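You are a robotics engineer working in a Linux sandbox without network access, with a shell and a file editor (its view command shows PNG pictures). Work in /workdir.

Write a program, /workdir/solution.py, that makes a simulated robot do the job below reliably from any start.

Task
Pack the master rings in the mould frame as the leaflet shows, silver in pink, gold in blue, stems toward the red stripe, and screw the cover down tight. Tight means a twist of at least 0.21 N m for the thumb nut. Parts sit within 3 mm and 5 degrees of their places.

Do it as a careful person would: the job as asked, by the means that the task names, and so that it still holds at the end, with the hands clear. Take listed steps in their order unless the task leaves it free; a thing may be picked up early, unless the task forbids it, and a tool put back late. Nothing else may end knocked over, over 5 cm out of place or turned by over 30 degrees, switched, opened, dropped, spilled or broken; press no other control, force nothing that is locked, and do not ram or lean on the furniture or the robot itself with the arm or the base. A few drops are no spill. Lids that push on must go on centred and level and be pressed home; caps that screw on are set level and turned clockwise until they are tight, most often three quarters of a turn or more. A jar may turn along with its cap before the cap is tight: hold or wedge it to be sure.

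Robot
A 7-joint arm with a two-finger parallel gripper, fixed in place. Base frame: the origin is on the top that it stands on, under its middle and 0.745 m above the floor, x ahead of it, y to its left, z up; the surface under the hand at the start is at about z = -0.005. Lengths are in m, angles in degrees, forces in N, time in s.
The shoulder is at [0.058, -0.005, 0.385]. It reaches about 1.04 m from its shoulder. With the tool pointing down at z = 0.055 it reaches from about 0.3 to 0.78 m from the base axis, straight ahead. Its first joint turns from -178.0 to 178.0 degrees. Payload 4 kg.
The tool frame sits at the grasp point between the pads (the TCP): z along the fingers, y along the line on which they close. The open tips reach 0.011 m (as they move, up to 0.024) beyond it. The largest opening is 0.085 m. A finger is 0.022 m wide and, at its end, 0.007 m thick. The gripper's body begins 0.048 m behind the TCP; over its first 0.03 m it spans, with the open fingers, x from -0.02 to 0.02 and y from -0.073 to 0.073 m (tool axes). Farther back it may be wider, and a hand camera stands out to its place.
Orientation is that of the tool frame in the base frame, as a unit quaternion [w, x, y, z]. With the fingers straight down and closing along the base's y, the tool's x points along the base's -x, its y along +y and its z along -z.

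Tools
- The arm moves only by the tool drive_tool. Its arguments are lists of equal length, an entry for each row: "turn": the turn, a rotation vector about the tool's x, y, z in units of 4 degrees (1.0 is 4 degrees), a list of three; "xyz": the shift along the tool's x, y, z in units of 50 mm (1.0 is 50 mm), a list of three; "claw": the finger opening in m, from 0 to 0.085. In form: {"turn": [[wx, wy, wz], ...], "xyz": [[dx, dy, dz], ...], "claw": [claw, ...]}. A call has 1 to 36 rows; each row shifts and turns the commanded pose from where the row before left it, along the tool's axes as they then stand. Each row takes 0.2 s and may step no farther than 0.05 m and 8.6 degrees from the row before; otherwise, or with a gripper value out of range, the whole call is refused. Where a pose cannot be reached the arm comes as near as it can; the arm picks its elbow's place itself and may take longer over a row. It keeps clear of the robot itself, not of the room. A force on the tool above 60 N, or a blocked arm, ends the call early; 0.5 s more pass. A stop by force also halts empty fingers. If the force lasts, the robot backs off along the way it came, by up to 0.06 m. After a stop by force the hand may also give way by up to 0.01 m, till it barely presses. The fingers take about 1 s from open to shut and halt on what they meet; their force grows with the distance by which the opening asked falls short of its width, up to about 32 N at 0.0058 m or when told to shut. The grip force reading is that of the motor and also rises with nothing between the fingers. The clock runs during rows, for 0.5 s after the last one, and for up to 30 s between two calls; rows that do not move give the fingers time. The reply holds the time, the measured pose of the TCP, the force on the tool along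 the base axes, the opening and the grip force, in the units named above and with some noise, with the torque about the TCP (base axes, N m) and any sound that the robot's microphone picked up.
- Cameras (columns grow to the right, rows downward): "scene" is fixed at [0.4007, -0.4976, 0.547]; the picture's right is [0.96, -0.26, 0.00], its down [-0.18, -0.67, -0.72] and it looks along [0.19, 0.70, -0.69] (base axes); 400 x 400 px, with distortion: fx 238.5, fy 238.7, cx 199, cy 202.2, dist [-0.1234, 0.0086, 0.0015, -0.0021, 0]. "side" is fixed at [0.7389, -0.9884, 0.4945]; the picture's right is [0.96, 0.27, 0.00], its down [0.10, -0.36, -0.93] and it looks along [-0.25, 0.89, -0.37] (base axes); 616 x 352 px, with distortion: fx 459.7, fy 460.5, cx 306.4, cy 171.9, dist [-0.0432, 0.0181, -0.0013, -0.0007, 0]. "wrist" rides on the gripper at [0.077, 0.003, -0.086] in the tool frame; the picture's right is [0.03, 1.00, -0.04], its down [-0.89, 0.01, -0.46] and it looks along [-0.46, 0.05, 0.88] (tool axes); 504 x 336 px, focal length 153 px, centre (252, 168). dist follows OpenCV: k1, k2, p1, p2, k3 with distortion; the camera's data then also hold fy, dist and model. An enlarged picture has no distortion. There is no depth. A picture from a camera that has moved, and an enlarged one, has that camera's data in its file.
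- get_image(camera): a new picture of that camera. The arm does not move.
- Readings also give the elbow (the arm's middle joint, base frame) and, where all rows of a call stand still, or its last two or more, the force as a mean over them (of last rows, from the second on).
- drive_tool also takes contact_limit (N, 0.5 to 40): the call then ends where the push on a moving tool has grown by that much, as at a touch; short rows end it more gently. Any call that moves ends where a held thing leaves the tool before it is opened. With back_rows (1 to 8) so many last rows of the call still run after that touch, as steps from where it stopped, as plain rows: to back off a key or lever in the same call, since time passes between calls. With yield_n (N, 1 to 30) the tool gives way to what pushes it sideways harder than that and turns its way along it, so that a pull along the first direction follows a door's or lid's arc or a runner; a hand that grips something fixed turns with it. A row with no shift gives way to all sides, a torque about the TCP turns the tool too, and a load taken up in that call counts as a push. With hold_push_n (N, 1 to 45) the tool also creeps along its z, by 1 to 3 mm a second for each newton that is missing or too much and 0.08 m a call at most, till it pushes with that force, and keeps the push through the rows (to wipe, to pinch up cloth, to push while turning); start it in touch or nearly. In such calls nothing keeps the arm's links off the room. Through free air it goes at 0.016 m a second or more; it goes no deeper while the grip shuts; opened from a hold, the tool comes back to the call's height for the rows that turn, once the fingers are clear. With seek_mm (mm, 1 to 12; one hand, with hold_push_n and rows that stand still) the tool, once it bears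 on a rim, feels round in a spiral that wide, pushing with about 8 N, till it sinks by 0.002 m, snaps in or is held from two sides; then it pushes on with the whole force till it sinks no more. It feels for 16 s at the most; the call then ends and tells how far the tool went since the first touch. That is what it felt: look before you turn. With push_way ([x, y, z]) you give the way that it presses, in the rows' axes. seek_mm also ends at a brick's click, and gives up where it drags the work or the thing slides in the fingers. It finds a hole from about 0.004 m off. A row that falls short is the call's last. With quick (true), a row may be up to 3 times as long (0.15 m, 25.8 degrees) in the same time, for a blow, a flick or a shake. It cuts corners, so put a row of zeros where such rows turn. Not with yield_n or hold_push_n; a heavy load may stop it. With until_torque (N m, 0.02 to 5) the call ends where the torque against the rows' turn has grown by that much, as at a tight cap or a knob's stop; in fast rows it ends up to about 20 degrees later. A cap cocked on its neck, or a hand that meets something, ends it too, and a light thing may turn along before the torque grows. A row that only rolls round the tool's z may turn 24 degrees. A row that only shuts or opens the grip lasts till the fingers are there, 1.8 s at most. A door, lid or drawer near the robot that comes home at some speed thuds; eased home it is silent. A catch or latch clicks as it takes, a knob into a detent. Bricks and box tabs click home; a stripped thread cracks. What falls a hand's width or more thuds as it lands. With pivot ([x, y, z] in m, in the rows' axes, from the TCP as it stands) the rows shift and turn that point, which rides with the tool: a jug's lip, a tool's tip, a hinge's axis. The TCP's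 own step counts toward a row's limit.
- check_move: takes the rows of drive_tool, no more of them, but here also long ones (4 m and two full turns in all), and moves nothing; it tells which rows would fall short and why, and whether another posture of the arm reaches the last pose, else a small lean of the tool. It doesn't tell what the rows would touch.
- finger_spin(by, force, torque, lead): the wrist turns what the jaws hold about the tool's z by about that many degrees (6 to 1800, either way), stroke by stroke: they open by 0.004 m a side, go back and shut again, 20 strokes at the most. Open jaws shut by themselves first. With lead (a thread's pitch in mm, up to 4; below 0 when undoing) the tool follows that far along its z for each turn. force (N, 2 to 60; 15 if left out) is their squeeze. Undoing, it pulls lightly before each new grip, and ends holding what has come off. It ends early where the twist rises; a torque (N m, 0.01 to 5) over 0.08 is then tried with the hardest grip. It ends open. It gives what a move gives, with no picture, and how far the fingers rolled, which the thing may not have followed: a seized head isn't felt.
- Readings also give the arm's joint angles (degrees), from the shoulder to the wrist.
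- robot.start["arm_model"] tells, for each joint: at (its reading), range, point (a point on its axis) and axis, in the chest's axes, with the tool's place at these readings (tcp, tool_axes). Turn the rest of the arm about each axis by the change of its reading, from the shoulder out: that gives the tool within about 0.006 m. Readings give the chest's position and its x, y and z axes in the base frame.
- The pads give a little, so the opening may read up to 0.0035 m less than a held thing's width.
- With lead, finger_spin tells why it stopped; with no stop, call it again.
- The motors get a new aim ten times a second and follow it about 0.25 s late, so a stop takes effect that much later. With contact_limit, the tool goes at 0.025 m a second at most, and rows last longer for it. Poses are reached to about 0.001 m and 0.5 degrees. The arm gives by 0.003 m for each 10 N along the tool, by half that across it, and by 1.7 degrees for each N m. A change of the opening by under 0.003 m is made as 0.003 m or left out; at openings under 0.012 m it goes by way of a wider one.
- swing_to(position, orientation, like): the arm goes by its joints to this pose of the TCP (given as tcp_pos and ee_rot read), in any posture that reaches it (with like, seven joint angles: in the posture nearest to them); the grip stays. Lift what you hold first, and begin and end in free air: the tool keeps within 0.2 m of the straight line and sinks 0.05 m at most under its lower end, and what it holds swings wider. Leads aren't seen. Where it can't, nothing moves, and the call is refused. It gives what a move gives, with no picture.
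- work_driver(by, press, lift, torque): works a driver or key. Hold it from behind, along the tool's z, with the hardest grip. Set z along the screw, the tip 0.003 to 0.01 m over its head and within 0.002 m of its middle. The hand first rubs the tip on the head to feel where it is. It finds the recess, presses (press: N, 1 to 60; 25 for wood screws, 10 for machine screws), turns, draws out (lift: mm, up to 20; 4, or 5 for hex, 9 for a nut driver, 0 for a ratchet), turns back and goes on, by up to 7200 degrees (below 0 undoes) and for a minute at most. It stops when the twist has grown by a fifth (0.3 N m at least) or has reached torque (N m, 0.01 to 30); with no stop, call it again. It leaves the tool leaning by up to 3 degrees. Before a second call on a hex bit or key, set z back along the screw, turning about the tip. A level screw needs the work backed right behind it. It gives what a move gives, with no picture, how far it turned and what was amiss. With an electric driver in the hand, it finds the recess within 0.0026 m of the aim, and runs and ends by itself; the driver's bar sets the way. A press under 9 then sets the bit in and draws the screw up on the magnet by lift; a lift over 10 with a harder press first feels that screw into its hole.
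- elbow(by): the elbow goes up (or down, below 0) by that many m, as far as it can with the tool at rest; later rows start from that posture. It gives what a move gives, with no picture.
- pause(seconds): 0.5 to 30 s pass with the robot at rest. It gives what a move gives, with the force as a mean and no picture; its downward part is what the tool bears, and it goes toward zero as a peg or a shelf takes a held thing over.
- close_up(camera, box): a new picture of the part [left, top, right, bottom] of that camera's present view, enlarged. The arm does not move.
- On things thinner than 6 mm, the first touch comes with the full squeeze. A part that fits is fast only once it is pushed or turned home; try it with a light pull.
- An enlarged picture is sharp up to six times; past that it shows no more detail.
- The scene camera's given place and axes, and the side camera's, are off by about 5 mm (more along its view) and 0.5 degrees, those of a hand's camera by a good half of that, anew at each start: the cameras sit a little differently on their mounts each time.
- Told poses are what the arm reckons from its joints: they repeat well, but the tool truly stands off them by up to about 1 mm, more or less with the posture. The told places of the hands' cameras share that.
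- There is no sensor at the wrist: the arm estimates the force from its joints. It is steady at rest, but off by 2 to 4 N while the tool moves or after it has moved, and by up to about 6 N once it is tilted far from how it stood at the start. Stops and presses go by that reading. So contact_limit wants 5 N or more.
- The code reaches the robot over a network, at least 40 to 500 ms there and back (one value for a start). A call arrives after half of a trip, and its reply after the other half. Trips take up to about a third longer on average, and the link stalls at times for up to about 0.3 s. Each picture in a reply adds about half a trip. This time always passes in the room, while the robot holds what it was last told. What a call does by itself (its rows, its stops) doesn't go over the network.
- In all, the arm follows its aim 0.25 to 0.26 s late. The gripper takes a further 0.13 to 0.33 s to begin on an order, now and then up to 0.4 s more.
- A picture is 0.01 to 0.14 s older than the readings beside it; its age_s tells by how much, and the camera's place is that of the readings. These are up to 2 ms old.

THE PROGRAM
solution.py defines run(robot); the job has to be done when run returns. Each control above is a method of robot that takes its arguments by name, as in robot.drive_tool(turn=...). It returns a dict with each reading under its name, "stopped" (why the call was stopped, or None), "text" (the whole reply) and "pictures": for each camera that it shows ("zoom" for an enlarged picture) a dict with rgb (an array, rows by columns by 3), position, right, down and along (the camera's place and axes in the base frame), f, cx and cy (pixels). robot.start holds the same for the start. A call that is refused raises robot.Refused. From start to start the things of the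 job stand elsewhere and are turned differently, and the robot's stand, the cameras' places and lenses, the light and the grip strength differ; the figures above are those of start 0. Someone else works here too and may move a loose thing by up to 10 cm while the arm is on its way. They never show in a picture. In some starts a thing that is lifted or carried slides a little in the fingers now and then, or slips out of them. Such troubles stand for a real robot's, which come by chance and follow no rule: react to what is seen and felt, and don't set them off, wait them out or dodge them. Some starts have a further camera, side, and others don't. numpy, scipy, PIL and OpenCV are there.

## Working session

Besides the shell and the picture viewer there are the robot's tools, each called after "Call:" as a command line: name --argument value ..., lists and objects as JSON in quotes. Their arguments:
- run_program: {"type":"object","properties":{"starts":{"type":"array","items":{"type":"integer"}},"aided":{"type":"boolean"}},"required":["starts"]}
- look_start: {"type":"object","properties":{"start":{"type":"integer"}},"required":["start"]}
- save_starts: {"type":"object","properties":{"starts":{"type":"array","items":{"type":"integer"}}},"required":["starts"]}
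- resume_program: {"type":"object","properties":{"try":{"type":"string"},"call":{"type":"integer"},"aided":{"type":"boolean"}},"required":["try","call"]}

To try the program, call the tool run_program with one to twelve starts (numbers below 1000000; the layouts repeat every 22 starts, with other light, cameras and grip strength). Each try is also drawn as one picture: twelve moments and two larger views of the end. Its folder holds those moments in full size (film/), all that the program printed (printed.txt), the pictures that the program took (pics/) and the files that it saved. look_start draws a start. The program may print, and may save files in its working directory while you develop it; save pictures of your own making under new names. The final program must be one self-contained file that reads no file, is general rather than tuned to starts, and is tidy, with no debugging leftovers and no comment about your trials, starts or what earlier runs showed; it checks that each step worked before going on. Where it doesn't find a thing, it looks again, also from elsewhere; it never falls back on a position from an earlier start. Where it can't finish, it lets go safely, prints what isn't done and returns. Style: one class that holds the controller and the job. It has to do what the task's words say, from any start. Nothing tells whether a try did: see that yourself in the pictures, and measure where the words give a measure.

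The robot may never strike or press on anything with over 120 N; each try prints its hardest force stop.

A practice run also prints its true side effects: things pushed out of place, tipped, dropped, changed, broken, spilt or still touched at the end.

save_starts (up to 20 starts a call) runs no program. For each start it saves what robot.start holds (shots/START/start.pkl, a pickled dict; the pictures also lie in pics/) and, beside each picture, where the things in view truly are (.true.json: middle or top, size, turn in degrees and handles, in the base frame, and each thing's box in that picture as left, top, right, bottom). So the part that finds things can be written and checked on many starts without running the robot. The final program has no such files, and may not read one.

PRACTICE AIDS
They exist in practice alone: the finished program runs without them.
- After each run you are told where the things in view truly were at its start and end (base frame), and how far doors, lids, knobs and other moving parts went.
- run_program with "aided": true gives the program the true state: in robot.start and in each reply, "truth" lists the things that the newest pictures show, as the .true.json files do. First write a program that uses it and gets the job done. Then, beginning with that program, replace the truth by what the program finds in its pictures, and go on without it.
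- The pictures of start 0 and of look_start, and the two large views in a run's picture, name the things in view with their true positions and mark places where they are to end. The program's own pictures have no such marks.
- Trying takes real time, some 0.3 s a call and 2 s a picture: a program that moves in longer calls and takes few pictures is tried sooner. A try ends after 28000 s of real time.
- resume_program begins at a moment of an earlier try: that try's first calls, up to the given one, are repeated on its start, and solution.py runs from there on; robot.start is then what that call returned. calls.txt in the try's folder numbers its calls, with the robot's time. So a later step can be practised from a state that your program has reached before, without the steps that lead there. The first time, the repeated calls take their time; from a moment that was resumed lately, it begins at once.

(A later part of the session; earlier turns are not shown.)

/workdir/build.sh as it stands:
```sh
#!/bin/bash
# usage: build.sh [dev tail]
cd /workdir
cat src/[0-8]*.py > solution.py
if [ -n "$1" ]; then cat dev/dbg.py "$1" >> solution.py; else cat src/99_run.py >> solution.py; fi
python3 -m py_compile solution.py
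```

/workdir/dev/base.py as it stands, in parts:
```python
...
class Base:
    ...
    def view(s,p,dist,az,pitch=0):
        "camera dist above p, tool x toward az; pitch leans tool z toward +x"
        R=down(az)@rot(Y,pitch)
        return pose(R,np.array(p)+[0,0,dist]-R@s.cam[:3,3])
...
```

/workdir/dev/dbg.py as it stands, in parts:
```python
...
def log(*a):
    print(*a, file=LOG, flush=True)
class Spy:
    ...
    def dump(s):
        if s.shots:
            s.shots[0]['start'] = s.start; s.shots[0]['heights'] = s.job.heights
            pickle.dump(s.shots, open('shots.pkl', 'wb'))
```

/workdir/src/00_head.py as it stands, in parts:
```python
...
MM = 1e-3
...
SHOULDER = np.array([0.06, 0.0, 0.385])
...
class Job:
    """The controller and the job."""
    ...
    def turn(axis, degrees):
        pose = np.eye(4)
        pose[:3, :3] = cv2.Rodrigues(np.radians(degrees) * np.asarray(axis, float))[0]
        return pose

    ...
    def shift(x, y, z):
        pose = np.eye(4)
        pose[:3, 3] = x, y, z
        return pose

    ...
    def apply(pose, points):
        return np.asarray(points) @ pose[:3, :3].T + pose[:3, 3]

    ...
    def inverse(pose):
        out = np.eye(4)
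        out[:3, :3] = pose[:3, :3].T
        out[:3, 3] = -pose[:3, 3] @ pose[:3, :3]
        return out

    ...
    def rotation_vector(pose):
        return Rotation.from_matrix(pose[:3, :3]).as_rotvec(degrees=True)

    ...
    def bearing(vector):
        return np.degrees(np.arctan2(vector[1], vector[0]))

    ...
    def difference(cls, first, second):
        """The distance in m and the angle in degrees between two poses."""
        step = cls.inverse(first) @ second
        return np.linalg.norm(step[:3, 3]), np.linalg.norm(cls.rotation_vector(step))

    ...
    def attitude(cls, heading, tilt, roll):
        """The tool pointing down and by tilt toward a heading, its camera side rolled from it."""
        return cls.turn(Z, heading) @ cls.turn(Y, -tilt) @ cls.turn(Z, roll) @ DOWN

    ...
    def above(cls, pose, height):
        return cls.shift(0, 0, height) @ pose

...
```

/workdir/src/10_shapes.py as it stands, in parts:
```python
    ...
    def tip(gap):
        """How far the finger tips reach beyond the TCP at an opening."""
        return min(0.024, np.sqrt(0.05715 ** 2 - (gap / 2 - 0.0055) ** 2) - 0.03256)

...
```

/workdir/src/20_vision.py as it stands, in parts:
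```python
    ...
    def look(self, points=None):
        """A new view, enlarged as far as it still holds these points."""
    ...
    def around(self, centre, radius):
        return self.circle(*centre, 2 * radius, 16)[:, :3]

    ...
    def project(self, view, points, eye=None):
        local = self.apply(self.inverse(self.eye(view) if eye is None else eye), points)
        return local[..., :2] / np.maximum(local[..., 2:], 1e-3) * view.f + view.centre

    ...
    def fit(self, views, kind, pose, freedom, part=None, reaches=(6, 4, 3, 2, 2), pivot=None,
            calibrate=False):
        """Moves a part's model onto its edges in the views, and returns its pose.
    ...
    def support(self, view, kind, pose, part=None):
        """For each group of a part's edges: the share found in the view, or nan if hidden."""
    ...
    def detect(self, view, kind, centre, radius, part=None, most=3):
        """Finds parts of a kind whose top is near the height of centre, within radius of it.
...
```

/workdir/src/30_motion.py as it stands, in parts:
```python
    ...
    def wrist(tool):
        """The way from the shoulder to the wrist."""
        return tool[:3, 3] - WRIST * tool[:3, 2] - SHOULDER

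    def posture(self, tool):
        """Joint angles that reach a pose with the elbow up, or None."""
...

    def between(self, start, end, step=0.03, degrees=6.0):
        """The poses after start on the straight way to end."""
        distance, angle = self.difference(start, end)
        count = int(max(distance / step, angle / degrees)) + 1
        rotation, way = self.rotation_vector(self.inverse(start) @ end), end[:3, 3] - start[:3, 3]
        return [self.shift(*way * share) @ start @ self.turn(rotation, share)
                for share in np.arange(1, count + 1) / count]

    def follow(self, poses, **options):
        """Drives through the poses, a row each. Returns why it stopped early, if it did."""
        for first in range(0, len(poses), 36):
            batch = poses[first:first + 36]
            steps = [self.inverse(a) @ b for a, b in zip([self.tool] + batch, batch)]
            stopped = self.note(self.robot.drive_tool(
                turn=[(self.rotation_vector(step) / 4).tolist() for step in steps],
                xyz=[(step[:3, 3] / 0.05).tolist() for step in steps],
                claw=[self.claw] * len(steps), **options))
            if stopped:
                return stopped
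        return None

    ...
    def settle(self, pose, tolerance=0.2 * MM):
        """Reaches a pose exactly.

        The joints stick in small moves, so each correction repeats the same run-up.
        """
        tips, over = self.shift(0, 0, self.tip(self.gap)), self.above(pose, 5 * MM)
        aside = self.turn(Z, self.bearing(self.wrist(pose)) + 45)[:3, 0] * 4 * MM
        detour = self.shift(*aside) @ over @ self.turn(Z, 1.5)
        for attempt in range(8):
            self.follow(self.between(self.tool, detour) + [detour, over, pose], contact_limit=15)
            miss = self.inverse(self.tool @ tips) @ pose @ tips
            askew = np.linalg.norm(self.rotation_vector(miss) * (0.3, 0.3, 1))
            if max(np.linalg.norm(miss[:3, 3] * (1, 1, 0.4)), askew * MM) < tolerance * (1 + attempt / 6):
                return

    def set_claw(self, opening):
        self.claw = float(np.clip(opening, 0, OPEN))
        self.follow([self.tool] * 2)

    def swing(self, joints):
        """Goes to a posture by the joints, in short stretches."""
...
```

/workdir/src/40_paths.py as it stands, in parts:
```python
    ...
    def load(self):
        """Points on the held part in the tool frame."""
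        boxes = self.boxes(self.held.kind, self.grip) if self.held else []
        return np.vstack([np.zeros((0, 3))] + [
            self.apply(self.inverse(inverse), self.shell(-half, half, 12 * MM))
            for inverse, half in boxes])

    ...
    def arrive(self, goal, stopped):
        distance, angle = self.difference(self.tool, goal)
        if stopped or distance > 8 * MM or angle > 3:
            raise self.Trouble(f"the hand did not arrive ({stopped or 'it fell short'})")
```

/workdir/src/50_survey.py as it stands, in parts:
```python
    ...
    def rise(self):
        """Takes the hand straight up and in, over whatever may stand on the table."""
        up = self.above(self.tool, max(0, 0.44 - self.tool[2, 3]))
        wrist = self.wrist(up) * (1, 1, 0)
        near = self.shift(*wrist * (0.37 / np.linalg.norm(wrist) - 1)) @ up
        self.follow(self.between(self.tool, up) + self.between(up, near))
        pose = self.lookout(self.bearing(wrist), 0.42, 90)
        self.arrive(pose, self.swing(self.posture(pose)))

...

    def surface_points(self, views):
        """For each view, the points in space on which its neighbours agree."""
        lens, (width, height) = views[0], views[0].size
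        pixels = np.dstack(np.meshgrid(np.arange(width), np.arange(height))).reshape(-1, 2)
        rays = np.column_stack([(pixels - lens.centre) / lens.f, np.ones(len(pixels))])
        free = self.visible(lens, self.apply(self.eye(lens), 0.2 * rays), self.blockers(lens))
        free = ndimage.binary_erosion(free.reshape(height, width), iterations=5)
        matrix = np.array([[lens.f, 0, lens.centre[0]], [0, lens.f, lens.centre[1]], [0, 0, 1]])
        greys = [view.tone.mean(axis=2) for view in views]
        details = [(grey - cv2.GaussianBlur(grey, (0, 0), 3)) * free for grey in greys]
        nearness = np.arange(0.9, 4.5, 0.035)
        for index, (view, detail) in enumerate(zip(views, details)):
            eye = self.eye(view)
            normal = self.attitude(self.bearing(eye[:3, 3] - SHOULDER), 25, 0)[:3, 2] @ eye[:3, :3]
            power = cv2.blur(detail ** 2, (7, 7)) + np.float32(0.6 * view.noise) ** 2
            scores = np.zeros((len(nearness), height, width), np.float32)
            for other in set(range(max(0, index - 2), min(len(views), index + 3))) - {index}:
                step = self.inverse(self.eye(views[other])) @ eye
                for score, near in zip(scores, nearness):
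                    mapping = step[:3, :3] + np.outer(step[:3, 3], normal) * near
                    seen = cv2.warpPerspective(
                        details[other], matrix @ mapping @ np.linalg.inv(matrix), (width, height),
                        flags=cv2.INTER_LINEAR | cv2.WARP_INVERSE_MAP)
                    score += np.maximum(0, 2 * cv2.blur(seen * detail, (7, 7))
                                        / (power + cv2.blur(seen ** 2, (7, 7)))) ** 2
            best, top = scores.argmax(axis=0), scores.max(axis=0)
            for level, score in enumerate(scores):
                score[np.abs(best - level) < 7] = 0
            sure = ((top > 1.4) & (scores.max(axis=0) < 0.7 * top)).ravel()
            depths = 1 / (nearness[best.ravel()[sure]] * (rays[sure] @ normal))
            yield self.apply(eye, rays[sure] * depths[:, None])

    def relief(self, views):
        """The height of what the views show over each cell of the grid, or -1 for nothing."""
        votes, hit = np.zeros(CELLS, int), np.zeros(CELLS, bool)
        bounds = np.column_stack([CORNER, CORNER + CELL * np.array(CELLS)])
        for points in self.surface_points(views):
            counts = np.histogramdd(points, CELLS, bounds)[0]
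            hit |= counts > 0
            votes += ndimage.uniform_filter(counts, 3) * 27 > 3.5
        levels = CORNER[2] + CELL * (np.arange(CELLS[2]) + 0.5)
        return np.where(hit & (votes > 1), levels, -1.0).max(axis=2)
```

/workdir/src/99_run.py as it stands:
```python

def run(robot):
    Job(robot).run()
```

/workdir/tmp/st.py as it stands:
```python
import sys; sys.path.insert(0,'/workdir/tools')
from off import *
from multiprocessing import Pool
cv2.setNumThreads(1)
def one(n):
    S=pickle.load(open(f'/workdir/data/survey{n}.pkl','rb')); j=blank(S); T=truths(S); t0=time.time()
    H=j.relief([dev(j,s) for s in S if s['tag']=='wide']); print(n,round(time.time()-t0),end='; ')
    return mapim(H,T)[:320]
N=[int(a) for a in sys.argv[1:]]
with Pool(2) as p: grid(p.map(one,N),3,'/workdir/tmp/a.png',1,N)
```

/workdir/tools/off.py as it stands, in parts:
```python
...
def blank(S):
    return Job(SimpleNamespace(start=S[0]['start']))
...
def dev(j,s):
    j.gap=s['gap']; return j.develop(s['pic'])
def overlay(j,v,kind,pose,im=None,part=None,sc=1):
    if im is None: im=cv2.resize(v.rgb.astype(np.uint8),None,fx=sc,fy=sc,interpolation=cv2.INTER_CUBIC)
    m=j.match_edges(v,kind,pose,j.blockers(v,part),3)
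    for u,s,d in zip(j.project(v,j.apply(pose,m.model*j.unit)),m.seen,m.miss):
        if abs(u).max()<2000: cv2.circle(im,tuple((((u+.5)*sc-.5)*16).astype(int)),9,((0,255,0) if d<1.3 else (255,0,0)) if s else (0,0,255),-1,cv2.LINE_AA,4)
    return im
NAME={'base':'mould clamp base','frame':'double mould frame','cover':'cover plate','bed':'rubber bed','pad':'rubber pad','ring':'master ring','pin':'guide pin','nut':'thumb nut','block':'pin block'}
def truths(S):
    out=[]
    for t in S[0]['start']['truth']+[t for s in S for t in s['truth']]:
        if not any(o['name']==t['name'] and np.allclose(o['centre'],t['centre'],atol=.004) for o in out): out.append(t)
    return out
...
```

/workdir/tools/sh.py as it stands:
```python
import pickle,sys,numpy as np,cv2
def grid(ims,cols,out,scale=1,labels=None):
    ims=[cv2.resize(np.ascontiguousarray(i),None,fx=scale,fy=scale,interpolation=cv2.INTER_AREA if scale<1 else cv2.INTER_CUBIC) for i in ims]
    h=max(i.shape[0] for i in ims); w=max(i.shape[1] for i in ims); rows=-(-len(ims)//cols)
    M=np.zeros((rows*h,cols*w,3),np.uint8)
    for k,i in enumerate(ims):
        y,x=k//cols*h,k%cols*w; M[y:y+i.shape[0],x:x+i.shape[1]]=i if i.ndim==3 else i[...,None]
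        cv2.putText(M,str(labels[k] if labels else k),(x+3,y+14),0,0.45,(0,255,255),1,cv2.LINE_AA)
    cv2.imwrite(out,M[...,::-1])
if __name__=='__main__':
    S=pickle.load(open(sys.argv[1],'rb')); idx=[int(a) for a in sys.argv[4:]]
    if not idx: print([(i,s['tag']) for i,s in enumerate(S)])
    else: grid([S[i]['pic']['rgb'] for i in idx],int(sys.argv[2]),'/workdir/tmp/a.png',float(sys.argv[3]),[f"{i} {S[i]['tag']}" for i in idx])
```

View /workdir/tmp/a.png

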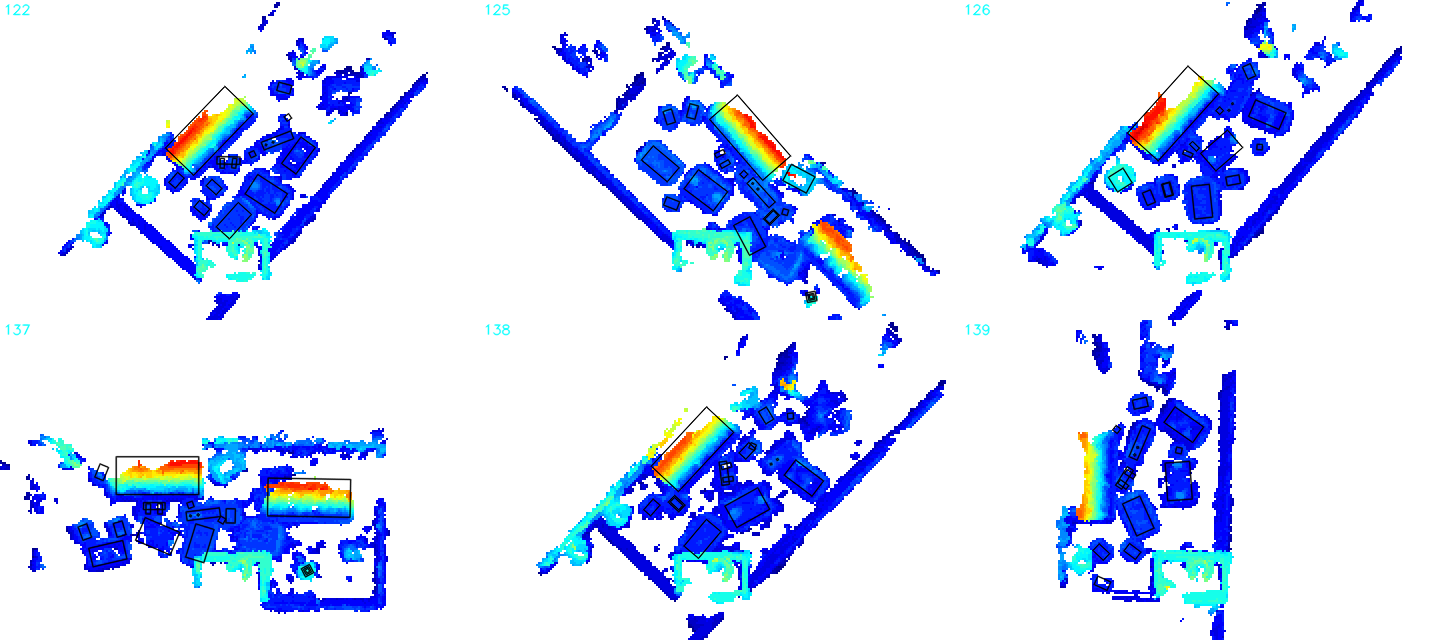

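```bash
cd /workdir && python3 tools/sh.py data/survey126.pkl 3 1 15 18 21
```

```text
(no output)
```

View /workdir/tmp/a.png

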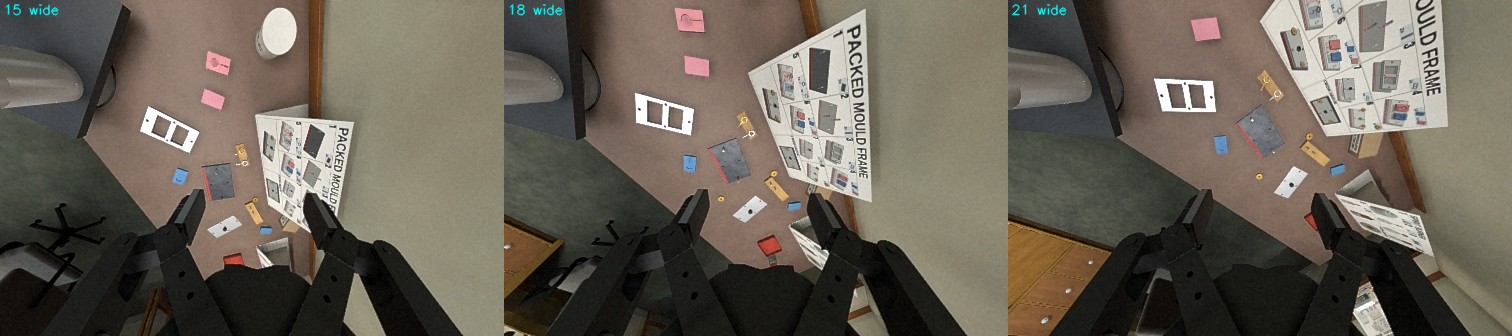

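```bash
cd /workdir && python3 - <<'E'
s=open('src/50_survey.py').read()
a=s.index('        pose = self.lookout(self.bearing(wrist)'); b=s.index('    def surface_points')
s=s[:a]+'''        self.lookout(self.bearing(wrist), 0.42, 0, 0)

    def lookout(self, heading, radius, tilt, roll):
        """Takes the camera to a point of an arc high above the table."""
        pose = (self.shift(*self.polar(heading, radius, 0.56)) @ self.attitude(heading, tilt, roll)
                @ self.shift(*-self.mount[:3, 3]))
        self.arrive(pose, self.swing(self.posture(pose)))

    def polar(self, heading, radius, height):
        return SHOULDER * (1, 1, 0) + self.apply(self.turn(Z, heading), (radius, 0, height))

    def sweep(self, headings, tilt, distance, roll=0):
        """Looks from the arc over a band of the table. Returns wide and enlarged views."""
        wide, close = [], []
        for index, heading in enumerate(headings):
            self.lookout(heading, 0.46 - 0.05 * (index % 2), tilt, roll)
            wide.append(self.look())
            close.append(self.look(self.around(self.polar(1.45 * heading, distance, 0), 0.22)))
        return wide, close

'''+s[b:]
s=s.replace("for other in set(range(max(0, index - 2), min(len(views), index + 3))) - {index}:","for other in sorted(range(len(views)), key=lambda other: abs(other - index))[1:5]:")
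s=s.replace("def surface_points(self, views):","def surface_points(self, views, tilt):").replace("SHOULDER), 25, 0)","SHOULDER), tilt, 0)").replace("def relief(self, views):","def relief(self, views, tilt):").replace("self.surface_points(views):","self.surface_points(views, tilt):")
open('src/50_survey.py','w').write(s)
E
cat > dev/t_survey.py <<'E'
def run(robot):
    spy = Spy(robot); j = spy.job = Job(spy)
    try:
        j.rise(); j.sweep(np.linspace(70,-65,10),0,0.33); j.sweep(np.linspace(-65,70,14),36,0.73)
        P=lambda h,r,z,roll=0:j.shift(.06,0,0)@j.turn(Z,h)@j.shift(r,0,z)@j.attitude(0,0,roll)
        j.swing(j.posture(P(30,.4,.35)))
        for k in range(4):
            n=spy.n; G=P(30+k*.3,.4+.002*k,.34,k); j.settle(G); d=j.inverse(G)@j.tool; log('RES',spy.n-n,d[:3,3]*1e3,j.rotation_vector(d))
    finally: spy.dump()
E
./build.sh dev/t_survey.py
```

```text
(no output)
```

Call:
run_program --starts '[25,26,33,37,38]' --aided true

```text
start 25: the program ran to its end; ended at 116 s after 123 calls; force stops 0; side effects: none; picture: runs/013_start25/film.png
truly, at the start (base frame, m): mould clamp base middle [0.351, 0.073, 0.025], turned -127.0 degrees; double mould frame middle [0.483, 0.301, 0.007], turned -130.0 degrees; cover plate middle [0.122, -0.146, 0.011], turned 28.0 degrees; guide pin middle [0.385, -0.161, 0.021], turned 63.0 degrees; rubber bed middle [0.718, 0.256, 0.003], turned 107.0 degrees; master ring middle [0.482, -0.023, 0.019], turned -151.0 degrees; rubber pad middle [0.745, 0.14, 0.013], turned -105.0 degrees; guide pin middle [0.357, -0.187, 0.021], turned -40.0 degrees; rubber bed middle [0.285, 0.244, 0.003], turned 159.0 degrees; master ring middle [0.534, 0.003, 0.019], turned -154.0 degrees;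 rubber pad middle [0.217, -0.255, 0.013], turned -135.0 degrees; thumb nut middle [0.431, -0.117, 0.005], turned 47.0 degrees; thumb nut middle [0.242, -0.324, 0.005], turned -16.0 degrees; mould carton middle [0.409, -0.392, 0.033], turned -118.0 degrees; pin block middle [0.339, -0.203, 0.005], turned -138.0 degrees; wooden block middle [0.217, -0.255, 0.004], turned -135.0 degrees
truly, at the end (base frame, m): mould clamp base middle [0.351, 0.073, 0.025], turned -127.0 degrees; double mould frame middle [0.483, 0.301, 0.007], turned -130.0 degrees; cover plate middle [0.122, -0.146, 0.011], turned 28.0 degrees; guide pin middle [0.385, -0.161, 0.021], turned 63.0 degrees; rubber bed middle [0.718, 0.256, 0.003], turned 107.0 degrees; master ring middle [0.482, -0.023, 0.019], turned -151.0 degrees; rubber pad middle [0.745, 0.14, 0.013], turned -105.0 degrees; guide pin middle [0.357, -0.187, 0.021], turned -40.0 degrees; rubber bed middle [0.285, 0.244, 0.003], turned 159.0 degrees; master ring middle [0.534, 0.003, 0.019], turned -154.0 degrees; rubber pad middle [0.217, -0.255, 0.013], turned -135.0 degrees; thumb nut middle [0.431, -0.117, 0.005], turned 47.0 degrees; thumb nut middle [0.242, -0.324, 0.005], turned -16.0 degrees; ring rest middle [0.514, -0.022, 0.009], turned -154.0 degrees

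start 26: the program ran to its end; ended at 130 s after 126 calls; force stops 0; side effects: none; picture: runs/013_start26/film.png
truly, at the start (base frame, m): mould clamp base middle [0.55, -0.106, 0.024], turned -49.0 degrees; double mould frame middle [0.294, -0.008, 0.006], turned 6.0 degrees; cover plate middle [0.729, -0.334, 0.01], turned 67.0 degrees; guide pin middle [0.751, -0.142, 0.02], turned -136.0 degrees; rubber bed middle [0.314, 0.258, 0.003], turned 112.0 degrees; master ring middle [0.571, 0.03, 0.019], turned -45.0 degrees; rubber pad middle [0.354, 0.165, 0.012], turned -75.0 degrees; guide pin middle [0.784, -0.16, 0.02], turned -65.0 degrees; rubber bed middle [0.401, -0.163, 0.003], turned -170.0 degrees; master ring middle [0.533, 0.063, 0.019], turned -23.0 degrees; rubber pad middle [0.945, -0.243, 0.012], turned -66.0 degrees; thumb nut middle [0.749, -0.096, 0.004], turned -47.0 degrees; thumb nut middle [0.567, -0.296, 0.004], turned -93.0 degrees; talc jar middle [0.402, 0.401, 0.048], turned -58.0 degrees; wooden block middle [0.354, 0.165, 0.003], turned -75.0 degrees; leaflet middle [0.735, 0.137, 0.14], turned -42.0 degrees
truly, at the end (base frame, m): mould clamp base middle [0.55, -0.106, 0.024], turned -49.0 degrees; double mould frame middle [0.294, -0.008, 0.006], turned 6.0 degrees; cover plate middle [0.729, -0.334, 0.01], turned 67.0 degrees; guide pin middle [0.751, -0.142, 0.02], turned -136.0 degrees; rubber bed middle [0.314, 0.258, 0.003], turned 112.0 degrees; master ring middle [0.571, 0.03, 0.019], turned -45.0 degrees; rubber pad middle [0.354, 0.165, 0.012], turned -75.0 degrees; guide pin middle [0.784, -0.16, 0.02], turned -65.0 degrees; rubber bed middle [0.401, -0.163, 0.003], turned -170.0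 degrees; master ring middle [0.533, 0.063, 0.019], turned -23.0 degrees; rubber pad middle [0.945, -0.243, 0.012], turned -66.0 degrees; thumb nut middle [0.749, -0.096, 0.004], turned -47.0 degrees; thumb nut middle [0.567, -0.296, 0.004], turned -93.0 degrees; wooden block middle [0.354, 0.165, 0.003], turned -75.0 degrees; talc jar middle [0.402, 0.401, 0.048], turned -58.0 degrees; ring rest middle [0.559, 0.056, 0.009], turned -38.0 degrees

start 33: the program ran to its end; ended at 127 s after 125 calls; force stops 0; side effects: none; picture: runs/013_start33/film.png
truly, at the start (base frame, m): mould clamp base middle [0.491, 0.157, 0.022], turned -17.0 degrees; double mould frame middle [0.263, 0.15, 0.004], turned -6.0 degrees; cover plate middle [0.523, -0.019, 0.008], turned -25.0 degrees; guide pin middle [0.649, 0.252, 0.018], turned -174.0 degrees; rubber bed middle [0.14, 0.451, 0.001], turned -124.0 degrees; master ring middle [0.429, 0.286, 0.017], turned -5.0 degrees; rubber pad middle [0.202, 0.267, 0.011], turned 19.0 degrees; guide pin middle [0.684, 0.263, 0.018], turned -42.0 degrees; rubber bed middle [0.024, 0.366, 0.001], turned -174.0 degrees; master ring middle [0.488, 0.272, 0.017], turned -12.0 degrees; rubber pad middle [0.735, 0.135, 0.011], turned 12.0 degrees; thumb nut middle [0.481, 0.355, 0.003], turned -177.0 degrees; thumb nut middle [0.712, 0.263, 0.018], turned -162.0 degrees; talc jar middle [0.051, 0.545, 0.044], turned 23.0 degrees; leaflet middle [0.478, 0.48, 0.125], turned -2.0 degrees; wooden block middle [0.202, 0.267, 0.002], turned 19.0 degrees
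truly, at the end (base frame, m): mould clamp base middle [0.491, 0.157, 0.022], turned -17.0 degrees; double mould frame middle [0.263, 0.15, 0.004], turned -6.0 degrees; cover plate middle [0.523, -0.019, 0.008], turned -25.0 degrees; guide pin middle [0.649, 0.252, 0.018], turned -174.0 degrees; rubber bed middle [0.14, 0.451, 0.001], turned -124.0 degrees; master ring middle [0.429, 0.286, 0.017], turned -5.0 degrees; rubber pad middle [0.202, 0.267, 0.011], turned 19.0 degrees; guide pin middle [0.684, 0.263, 0.018], turned -42.0 degrees; rubber bed middle [0.024, 0.366, 0.001], turned -174.0 degrees; master ring middle [0.488, 0.272, 0.017], turned -12.0 degrees; rubber pad middle [0.735, 0.135, 0.011], turned 12.0 degrees; thumb nut middle [0.481, 0.355, 0.003], turned -177.0 degrees; thumb nut middle [0.712, 0.263, 0.018], turned -162.0 degrees; ring rest middle [0.461, 0.293, 0.007], turned -12.0 degrees; leaflet middle [0.478, 0.48, 0.125], turned -2.0 degrees; wooden block middle [0.202, 0.267, 0.002], turned 19.0 degrees

start 37: the program ran to its end; ended at 114 s after 121 calls; force stops 0; side effects: none; picture: runs/013_start37/film.png
truly, at the start (base frame, m): mould clamp base middle [0.221, 0.414, 0.02], turned -113.0 degrees; double mould frame middle [0.186, 0.203, 0.002], turned -17.0 degrees; cover plate middle [0.134, 0.663, 0.006], turned -77.0 degrees; guide pin middle [0.323, 0.25, 0.016], turned 162.0 degrees; rubber bed middle [0.257, 0.604, -0.001], turned -74.0 degrees; master ring middle [0.358, 0.461, 0.017], turned -91.0 degrees; rubber pad middle [0.242, 0.778, 0.008], turned -70.0 degrees; guide pin middle [0.328, 0.211, 0.016], turned 55.0 degrees; rubber bed middle [0.541, 0.694, -0.001], turned -112.0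 degrees; master ring middle [0.358, 0.402, 0.017], turned -90.0 degrees; rubber pad middle [0.323, 0.049, 0.008], turned -91.0 degrees; thumb nut middle [0.302, 0.093, 0.0], turned 152.0 degrees; thumb nut middle [0.378, 0.25, 0.0], turned -71.0 degrees; leaflet middle [0.524, 0.415, 0.123], turned -90.0 degrees; ring rest middle [0.372, 0.431, 0.005], turned -90.0 degrees; pin block middle [0.331, 0.186, 0.001], turned -83.0 degrees
truly, at the end (base frame, m): mould clamp base middle [0.221, 0.414, 0.02], turned -113.0 degrees; double mould frame middle [0.186, 0.203, 0.002], turned -17.0 degrees; cover plate middle [0.134, 0.663, 0.006], turned -77.0 degrees; guide pin middle [0.323, 0.25, 0.016], turned 162.0 degrees; rubber bed middle [0.257, 0.604, -0.001], turned -74.0 degrees; master ring middle [0.358, 0.461, 0.017], turned -91.0 degrees; rubber pad middle [0.242, 0.778, 0.008], turned -70.0 degrees; guide pin middle [0.328, 0.211, 0.016], turned 55.0 degrees; rubber bed middle [0.541, 0.694, -0.001], turned -112.0 degrees; master ring middle [0.358, 0.402, 0.017], turned -90.0 degrees; rubber pad middle [0.323, 0.049, 0.008], turned -91.0 degrees; thumb nut middle [0.302, 0.093, 0.0], turned 152.0 degrees; thumb nut middle [0.378, 0.25, 0.0], turned -71.0 degrees; pin block middle [0.331, 0.186, 0.001], turned -83.0 degrees; leaflet middle [0.524, 0.415, 0.123], turned -90.0 degrees; mould carton middle [0.566, 0.066, 0.026], turned -58.0 degrees

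start 38: the program ran to its end; ended at 115 s after 126 calls; force stops 0; side effects: none; picture: runs/013_start38/film.png
truly, at the start (base frame, m): mould clamp base middle [0.364, -0.134, 0.019], turned 119.0 degrees; double mould frame middle [0.208, 0.09, 0.0], turned -40.0 degrees; cover plate middle [0.512, -0.417, 0.004], turned 53.0 degrees; guide pin middle [0.582, -0.253, 0.015], turned -82.0 degrees; rubber bed middle [0.365, 0.343, -0.003], turned -131.0 degrees; master ring middle [0.506, -0.038, 0.014], turned 7.0 degrees; rubber pad middle [0.384, 0.219, 0.006], turned -43.0 degrees; guide pin middle [0.605, -0.285, 0.015], turned 118.0 degrees; rubber bed middle [0.648, -0.134, -0.003], turned 47.0 degrees; master ring middle [0.572, -0.029, 0.014], turned 15.0 degrees; rubber pad middle [0.825, -0.228, 0.006], turned -59.0 degrees; thumb nut middle [0.822, -0.35, -0.002], turned 95.0 degrees; thumb nut middle [0.67, -0.161, 0.01], turned -114.0 degrees; leaflet middle [0.656, 0.14, 0.119], turned -43.0 degrees; wooden block middle [0.384, 0.219, -0.003], turned -43.0 degrees; ring rest middle [0.536, -0.019, 0.003], turned 7.0 degrees
truly, at the end (base frame, m): mould clamp base middle [0.364, -0.134, 0.019], turned 119.0 degrees; double mould frame middle [0.208, 0.09, 0.0], turned -40.0 degrees; cover plate middle [0.512, -0.417, 0.004], turned 53.0 degrees; guide pin middle [0.582, -0.253, 0.015], turned -82.0 degrees; rubber bed middle [0.365, 0.343, -0.003], turned -131.0 degrees; master ring middle [0.506, -0.038, 0.014], turned 7.0 degrees; rubber pad middle [0.384, 0.219, 0.006], turned -43.0 degrees; guide pin middle [0.605, -0.285, 0.015], turned 118.0 degrees; rubber bed middle [0.648, -0.134, -0.003], turned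 47.0 degrees; master ring middle [0.572, -0.029, 0.014], turned 15.0 degrees; rubber pad middle [0.825, -0.228, 0.006], turned -59.0 degrees; thumb nut middle [0.822, -0.35, -0.002], turned 95.0 degrees; thumb nut middle [0.67, -0.161, 0.01], turned -114.0 degrees; wooden block middle [0.384, 0.219, -0.003], turned -43.0 degrees; leaflet middle [0.656, 0.14, 0.119], turned -43.0 degrees; ring rest middle [0.536, -0.019, 0.003], turned 7.0 degrees
```

```bash
cd /workdir && grep -c REFUSED runs/013_*/log.txt; grep -h RES runs/013_*/log.txt; rm data/survey1??.pkl; for n in 25 26 33 37 38; do mv runs/013_start$n/shots.pkl data/survey1$n.pkl; done; sed -i "s/H=j.relief(.*'wide'\]);/W=[dev(j,s) for s in S if s['tag']=='wide']; H=np.maximum(j.relief(W[:10],0),j.relief(W[10:],36));/" tmp/st.py; python3 tmp/st.py 125 126 133 137 138
```

```text
runs/013_start25/log.txt:2
runs/013_start26/log.txt:3
runs/013_start33/log.txt:0
runs/013_start37/log.txt:0
runs/013_start38/log.txt:2
RES 1 [0.03 0.13 0.1 ] [0.   0.   0.09]
RES 5 [-0.14  0.06 -0.1 ] [ 0.03 -0.11 -0.02]
RES 6 [0.19 0.18 0.2 ] [-0.22 -0.06  0.19]
RES 5 [-0.09 -0.18  0.2 ] [0.08 0.14 0.07]
RES 4 [-0.27 -0.16 -0.2 ] [-0.03  0.11 -0.02]
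RES 8 [-0.34  0.4   0.  ] [ 0.    0.   -0.28]
RES 8 [-0.09  0.25  0.  ] [-0.33 -0.1   0.19]
RES 1 [0.02 0.01 0.  ] [-0.04 -0.25  0.07]
RES 8 [0.11 0.18 0.2 ] [-0.24 -0.42 -0.27]
RES 8 [-0.24  0.23 -0.1 ] [ 0.14 -0.08 -0.28]
RES 2 [-0.01 -0.06  0.4 ] [ 0.14 -0.08 -0.17]
RES 5 [0.08 0.29 0.1 ] [0.08 0.14 0.18]
RES 3 [0.25 0.14 0.  ] [ 0.28 -0.16 -0.02]
RES 8 [-0.43  0.35  0.6 ] [ 0.39 -0.13  0.2 ]
RES 7 [-0.31 -0.14  0.4 ] [-0.22 -0.06  0.19]
RES 1 [-0.12  0.04  0.1 ] [ 0.29 -0.15 -0.07]
RES 4 [-0.01 -0.01  0.1 ] [-0.08 -0.14  0.2 ]
RES 7 [ 0.05 -0.06 -0.3 ] [ 0.28 -0.16  0.09]
RES 2 [-0.01 -0.06 -0.3 ] [ 0.14 -0.08 -0.03]
RES 8 [ 0.3  -0.04  0.1 ] [0.22 0.07 0.07]
125 22; 137 21; 138 20; 126 21; 133 23; 
```

View /workdir/tmp/a.png

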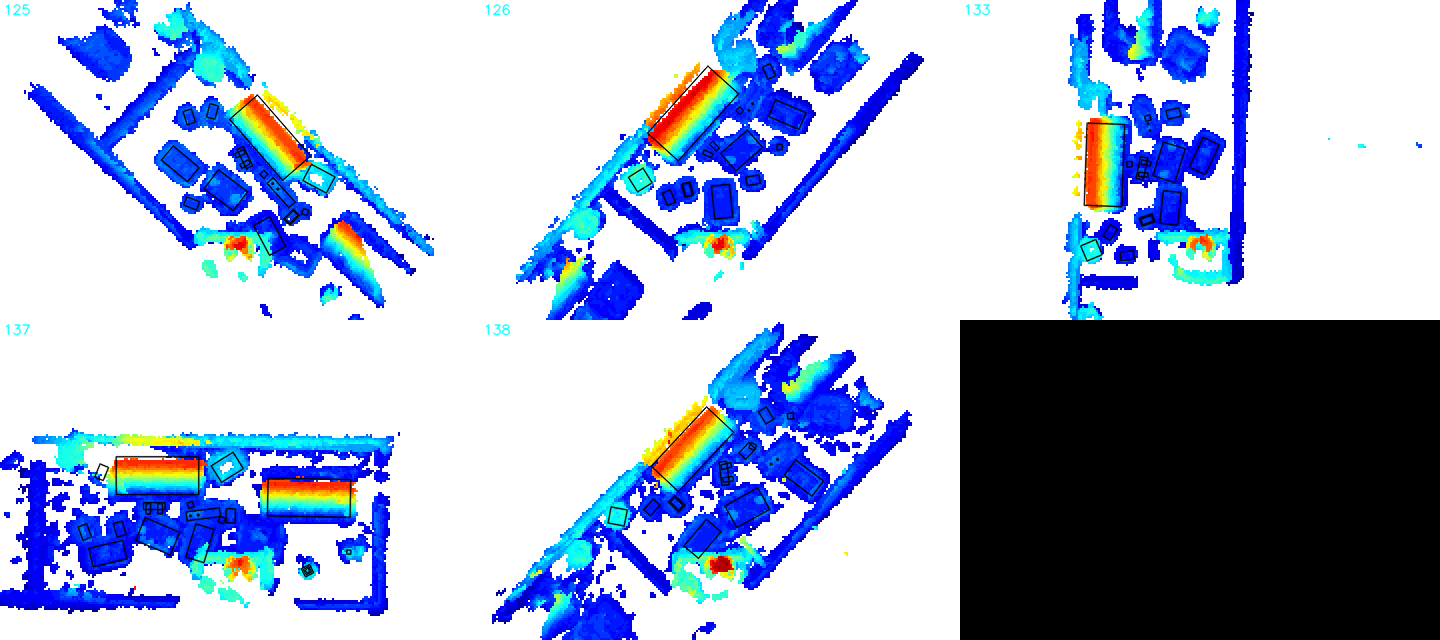

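```bash
cd /workdir && grep -h -B1 -A1 REFUSED runs/013_start2[56]/log.txt | cut -c1-110; python3 - <<'E'
s=open('src/50_survey.py').read()
s=s.replace('''            sure = ((top > 1.4) & (scores.max(axis=0) < 0.7 * top)).ravel()
''','''            slope = np.hypot(*np.gradient(detail))
            sure = ((top > 1.4) & (scores.max(axis=0) < 0.7 * top)
                    & (slope > 0.6 * ndimage.maximum_filter(slope, 11))
                    & (slope > view.noise)).ravel()
''').replace("* 27 > 3.5","* 27 > 2.5")
s=s.replace("slope = np.hypot(*np.gradient(detail))","slope = np.hypot(*np.gradient(greys[index]))")
open('src/50_survey.py','w').write(s)
s=open('src/30_motion.py').read()
a=s.index('        tips, over = self.shift(0, 0, self.tip'); b=s.index('    def set_claw')
s=s[:a]+'''        tips, aim = self.shift(0, 0, self.tip(self.gap)), pose
        aside = self.shift(*self.turn(Z, self.bearing(self.wrist(pose)) + 45)[:3, 0] * 4 * MM)
        for attempt in range(10):
            over = self.above(aim, 5 * MM)
            detour = aside @ over @ self.turn(Z, 1.5)
            self.follow(self.between(self.tool, detour) + [detour, over, aim])
            miss = self.inverse(self.tool @ tips) @ pose @ tips
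            error = max(np.linalg.norm(miss[:3, 3] * (1, 1, 0.4)),
                        np.linalg.norm(self.rotation_vector(miss) * (0.3, 0.3, 1)) * MM)
            if error < tolerance * (1 + attempt / 10):
                return
            aim = self.blend(self.tool, pose, 0.6)

'''+s[b:]
a=s.index('    def between('); b=s.index('    def follow')
s=s[:a]+'''    def blend(self, start, end, share):
        rotation = self.rotation_vector(self.inverse(start) @ end)
        return self.shift(*(end - start)[:3, 3] * share) @ start @ self.turn(rotation, share)

    def between(self, start, end, step=0.03, degrees=6.0):
        """The poses after start on the straight way to end."""
        distance, angle = self.difference(start, end)
        count = int(max(distance / step, angle / degrees)) + 1
        return [self.blend(start, end, (index + 1) / count) for index in range(count)]

'''+s[b:]
open('src/30_motion.py','w').write(s)
E
python3 tmp/st.py 125 126 133 137 138
```

```text
#50 shot 21 sweep/look
#51 swing_to REFUSED sweep/lookout/swing it found no way there; nothing moved
#52 t53.5 sweep/lookout/swing 4  [ 291.7 -320.   443. ] q [-20 -14  26 122  19  36 -19] F [1.2, 1.7, 0.1] M [-
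--
#59 shot 25 sweep/look
#60 swing_to REFUSED sweep/lookout/swing it found no way there; nothing moved
#61 t60.2 sweep/lookout/swing 4  [ 390.5 -216.2  442.6] q [-20 -12  10 121   7  35  -8] F [-0.9, 2.7, -1.6] M 
--
#48 shot 21 sweep/look
#49 swing_to REFUSED sweep/lookout/swing it found no way there; nothing moved
#50 t53.8 sweep/lookout/swing 3  [ 283.9 -324.1  444.2] q [-26 -14  23 122  14  36 -14] F [-1.5, 1.3, -0.8] M 
--
#53 shot 23 sweep/look
#54 swing_to REFUSED sweep/lookout/swing it found no way there; nothing moved
#55 t57.2 sweep/lookout/swing 4  [ 375.6 -313.6  444.3] q [-18  -5  25 115   6  34  -4] F [-3.0, 2.0, -1.5] M 
--
#58 shot 25 sweep/look
#59 swing_to REFUSED sweep/lookout/swing it found no way there; nothing moved
#60 t60.5 sweep/lookout/swing 4  [ 384.4 -223.4  445.6] q [-15 -13  16 121   8  35  -7] F [-0.6, 2.7, -3.0] M 
125 20; 137 18; 126 19; 133 18; 138 18; 
```

View /workdir/tmp/a.png

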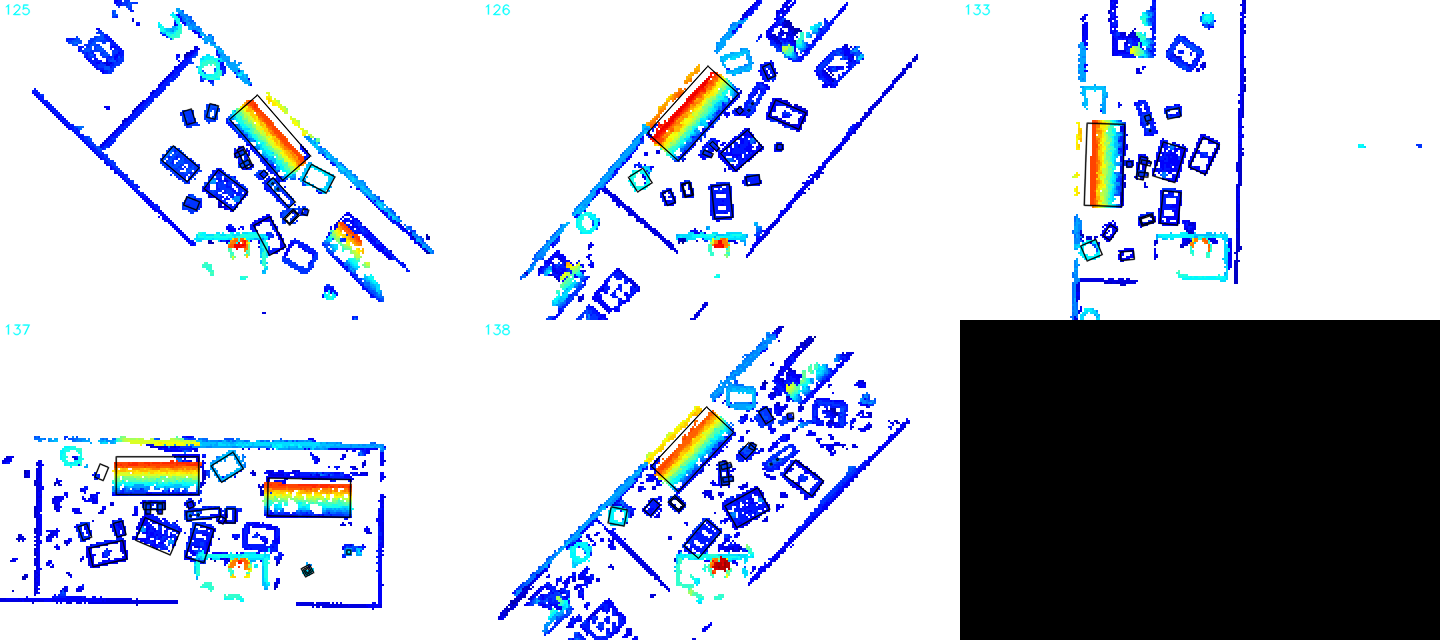

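```bash
cd /workdir && python3 - <<'E'
import sys; sys.path.insert(0,'tools')
from off import *
ims=[];lab=[]
for n in (125,126,133,137,138):
    S=pickle.load(open(f'data/survey{n}.pkl','rb')); j=blank(S); T=truths(S); j.unit=T[0]['size'][0]/184
    V=[dev(j,s) for s in S if s['tag']=='zoom']
    for kind,h in (('cover',4.6),('base',13)):
        t=[t for t in T if t['name']==NAME[kind]][0]; P=j.shift(*t['centre'][:2],t['foot_top_z'][0]+h*j.unit)@j.turn(Z,t['yaw'])
        v=min(V,key=lambda v:np.abs((j.project(v,P[:3,3])-v.size/2)/v.size).max())
        P=j.fit([v],kind,P,(9,9,3,0,0,9)); im=overlay(j,v,kind,P,sc=2)
        ims.append(cv2.getRectSubPix(im,(330,330),tuple(j.project(v,P[:3,3])*2))); lab.append(str(j.support(v,kind,P).round(1))+' %.2f'%max([0]+[h[0] for h in j.detect(v,kind,P[:3,3],.3)]))
grid(ims,5,'tmp/a.png',1,lab)
E
```

```text
(no output)
```

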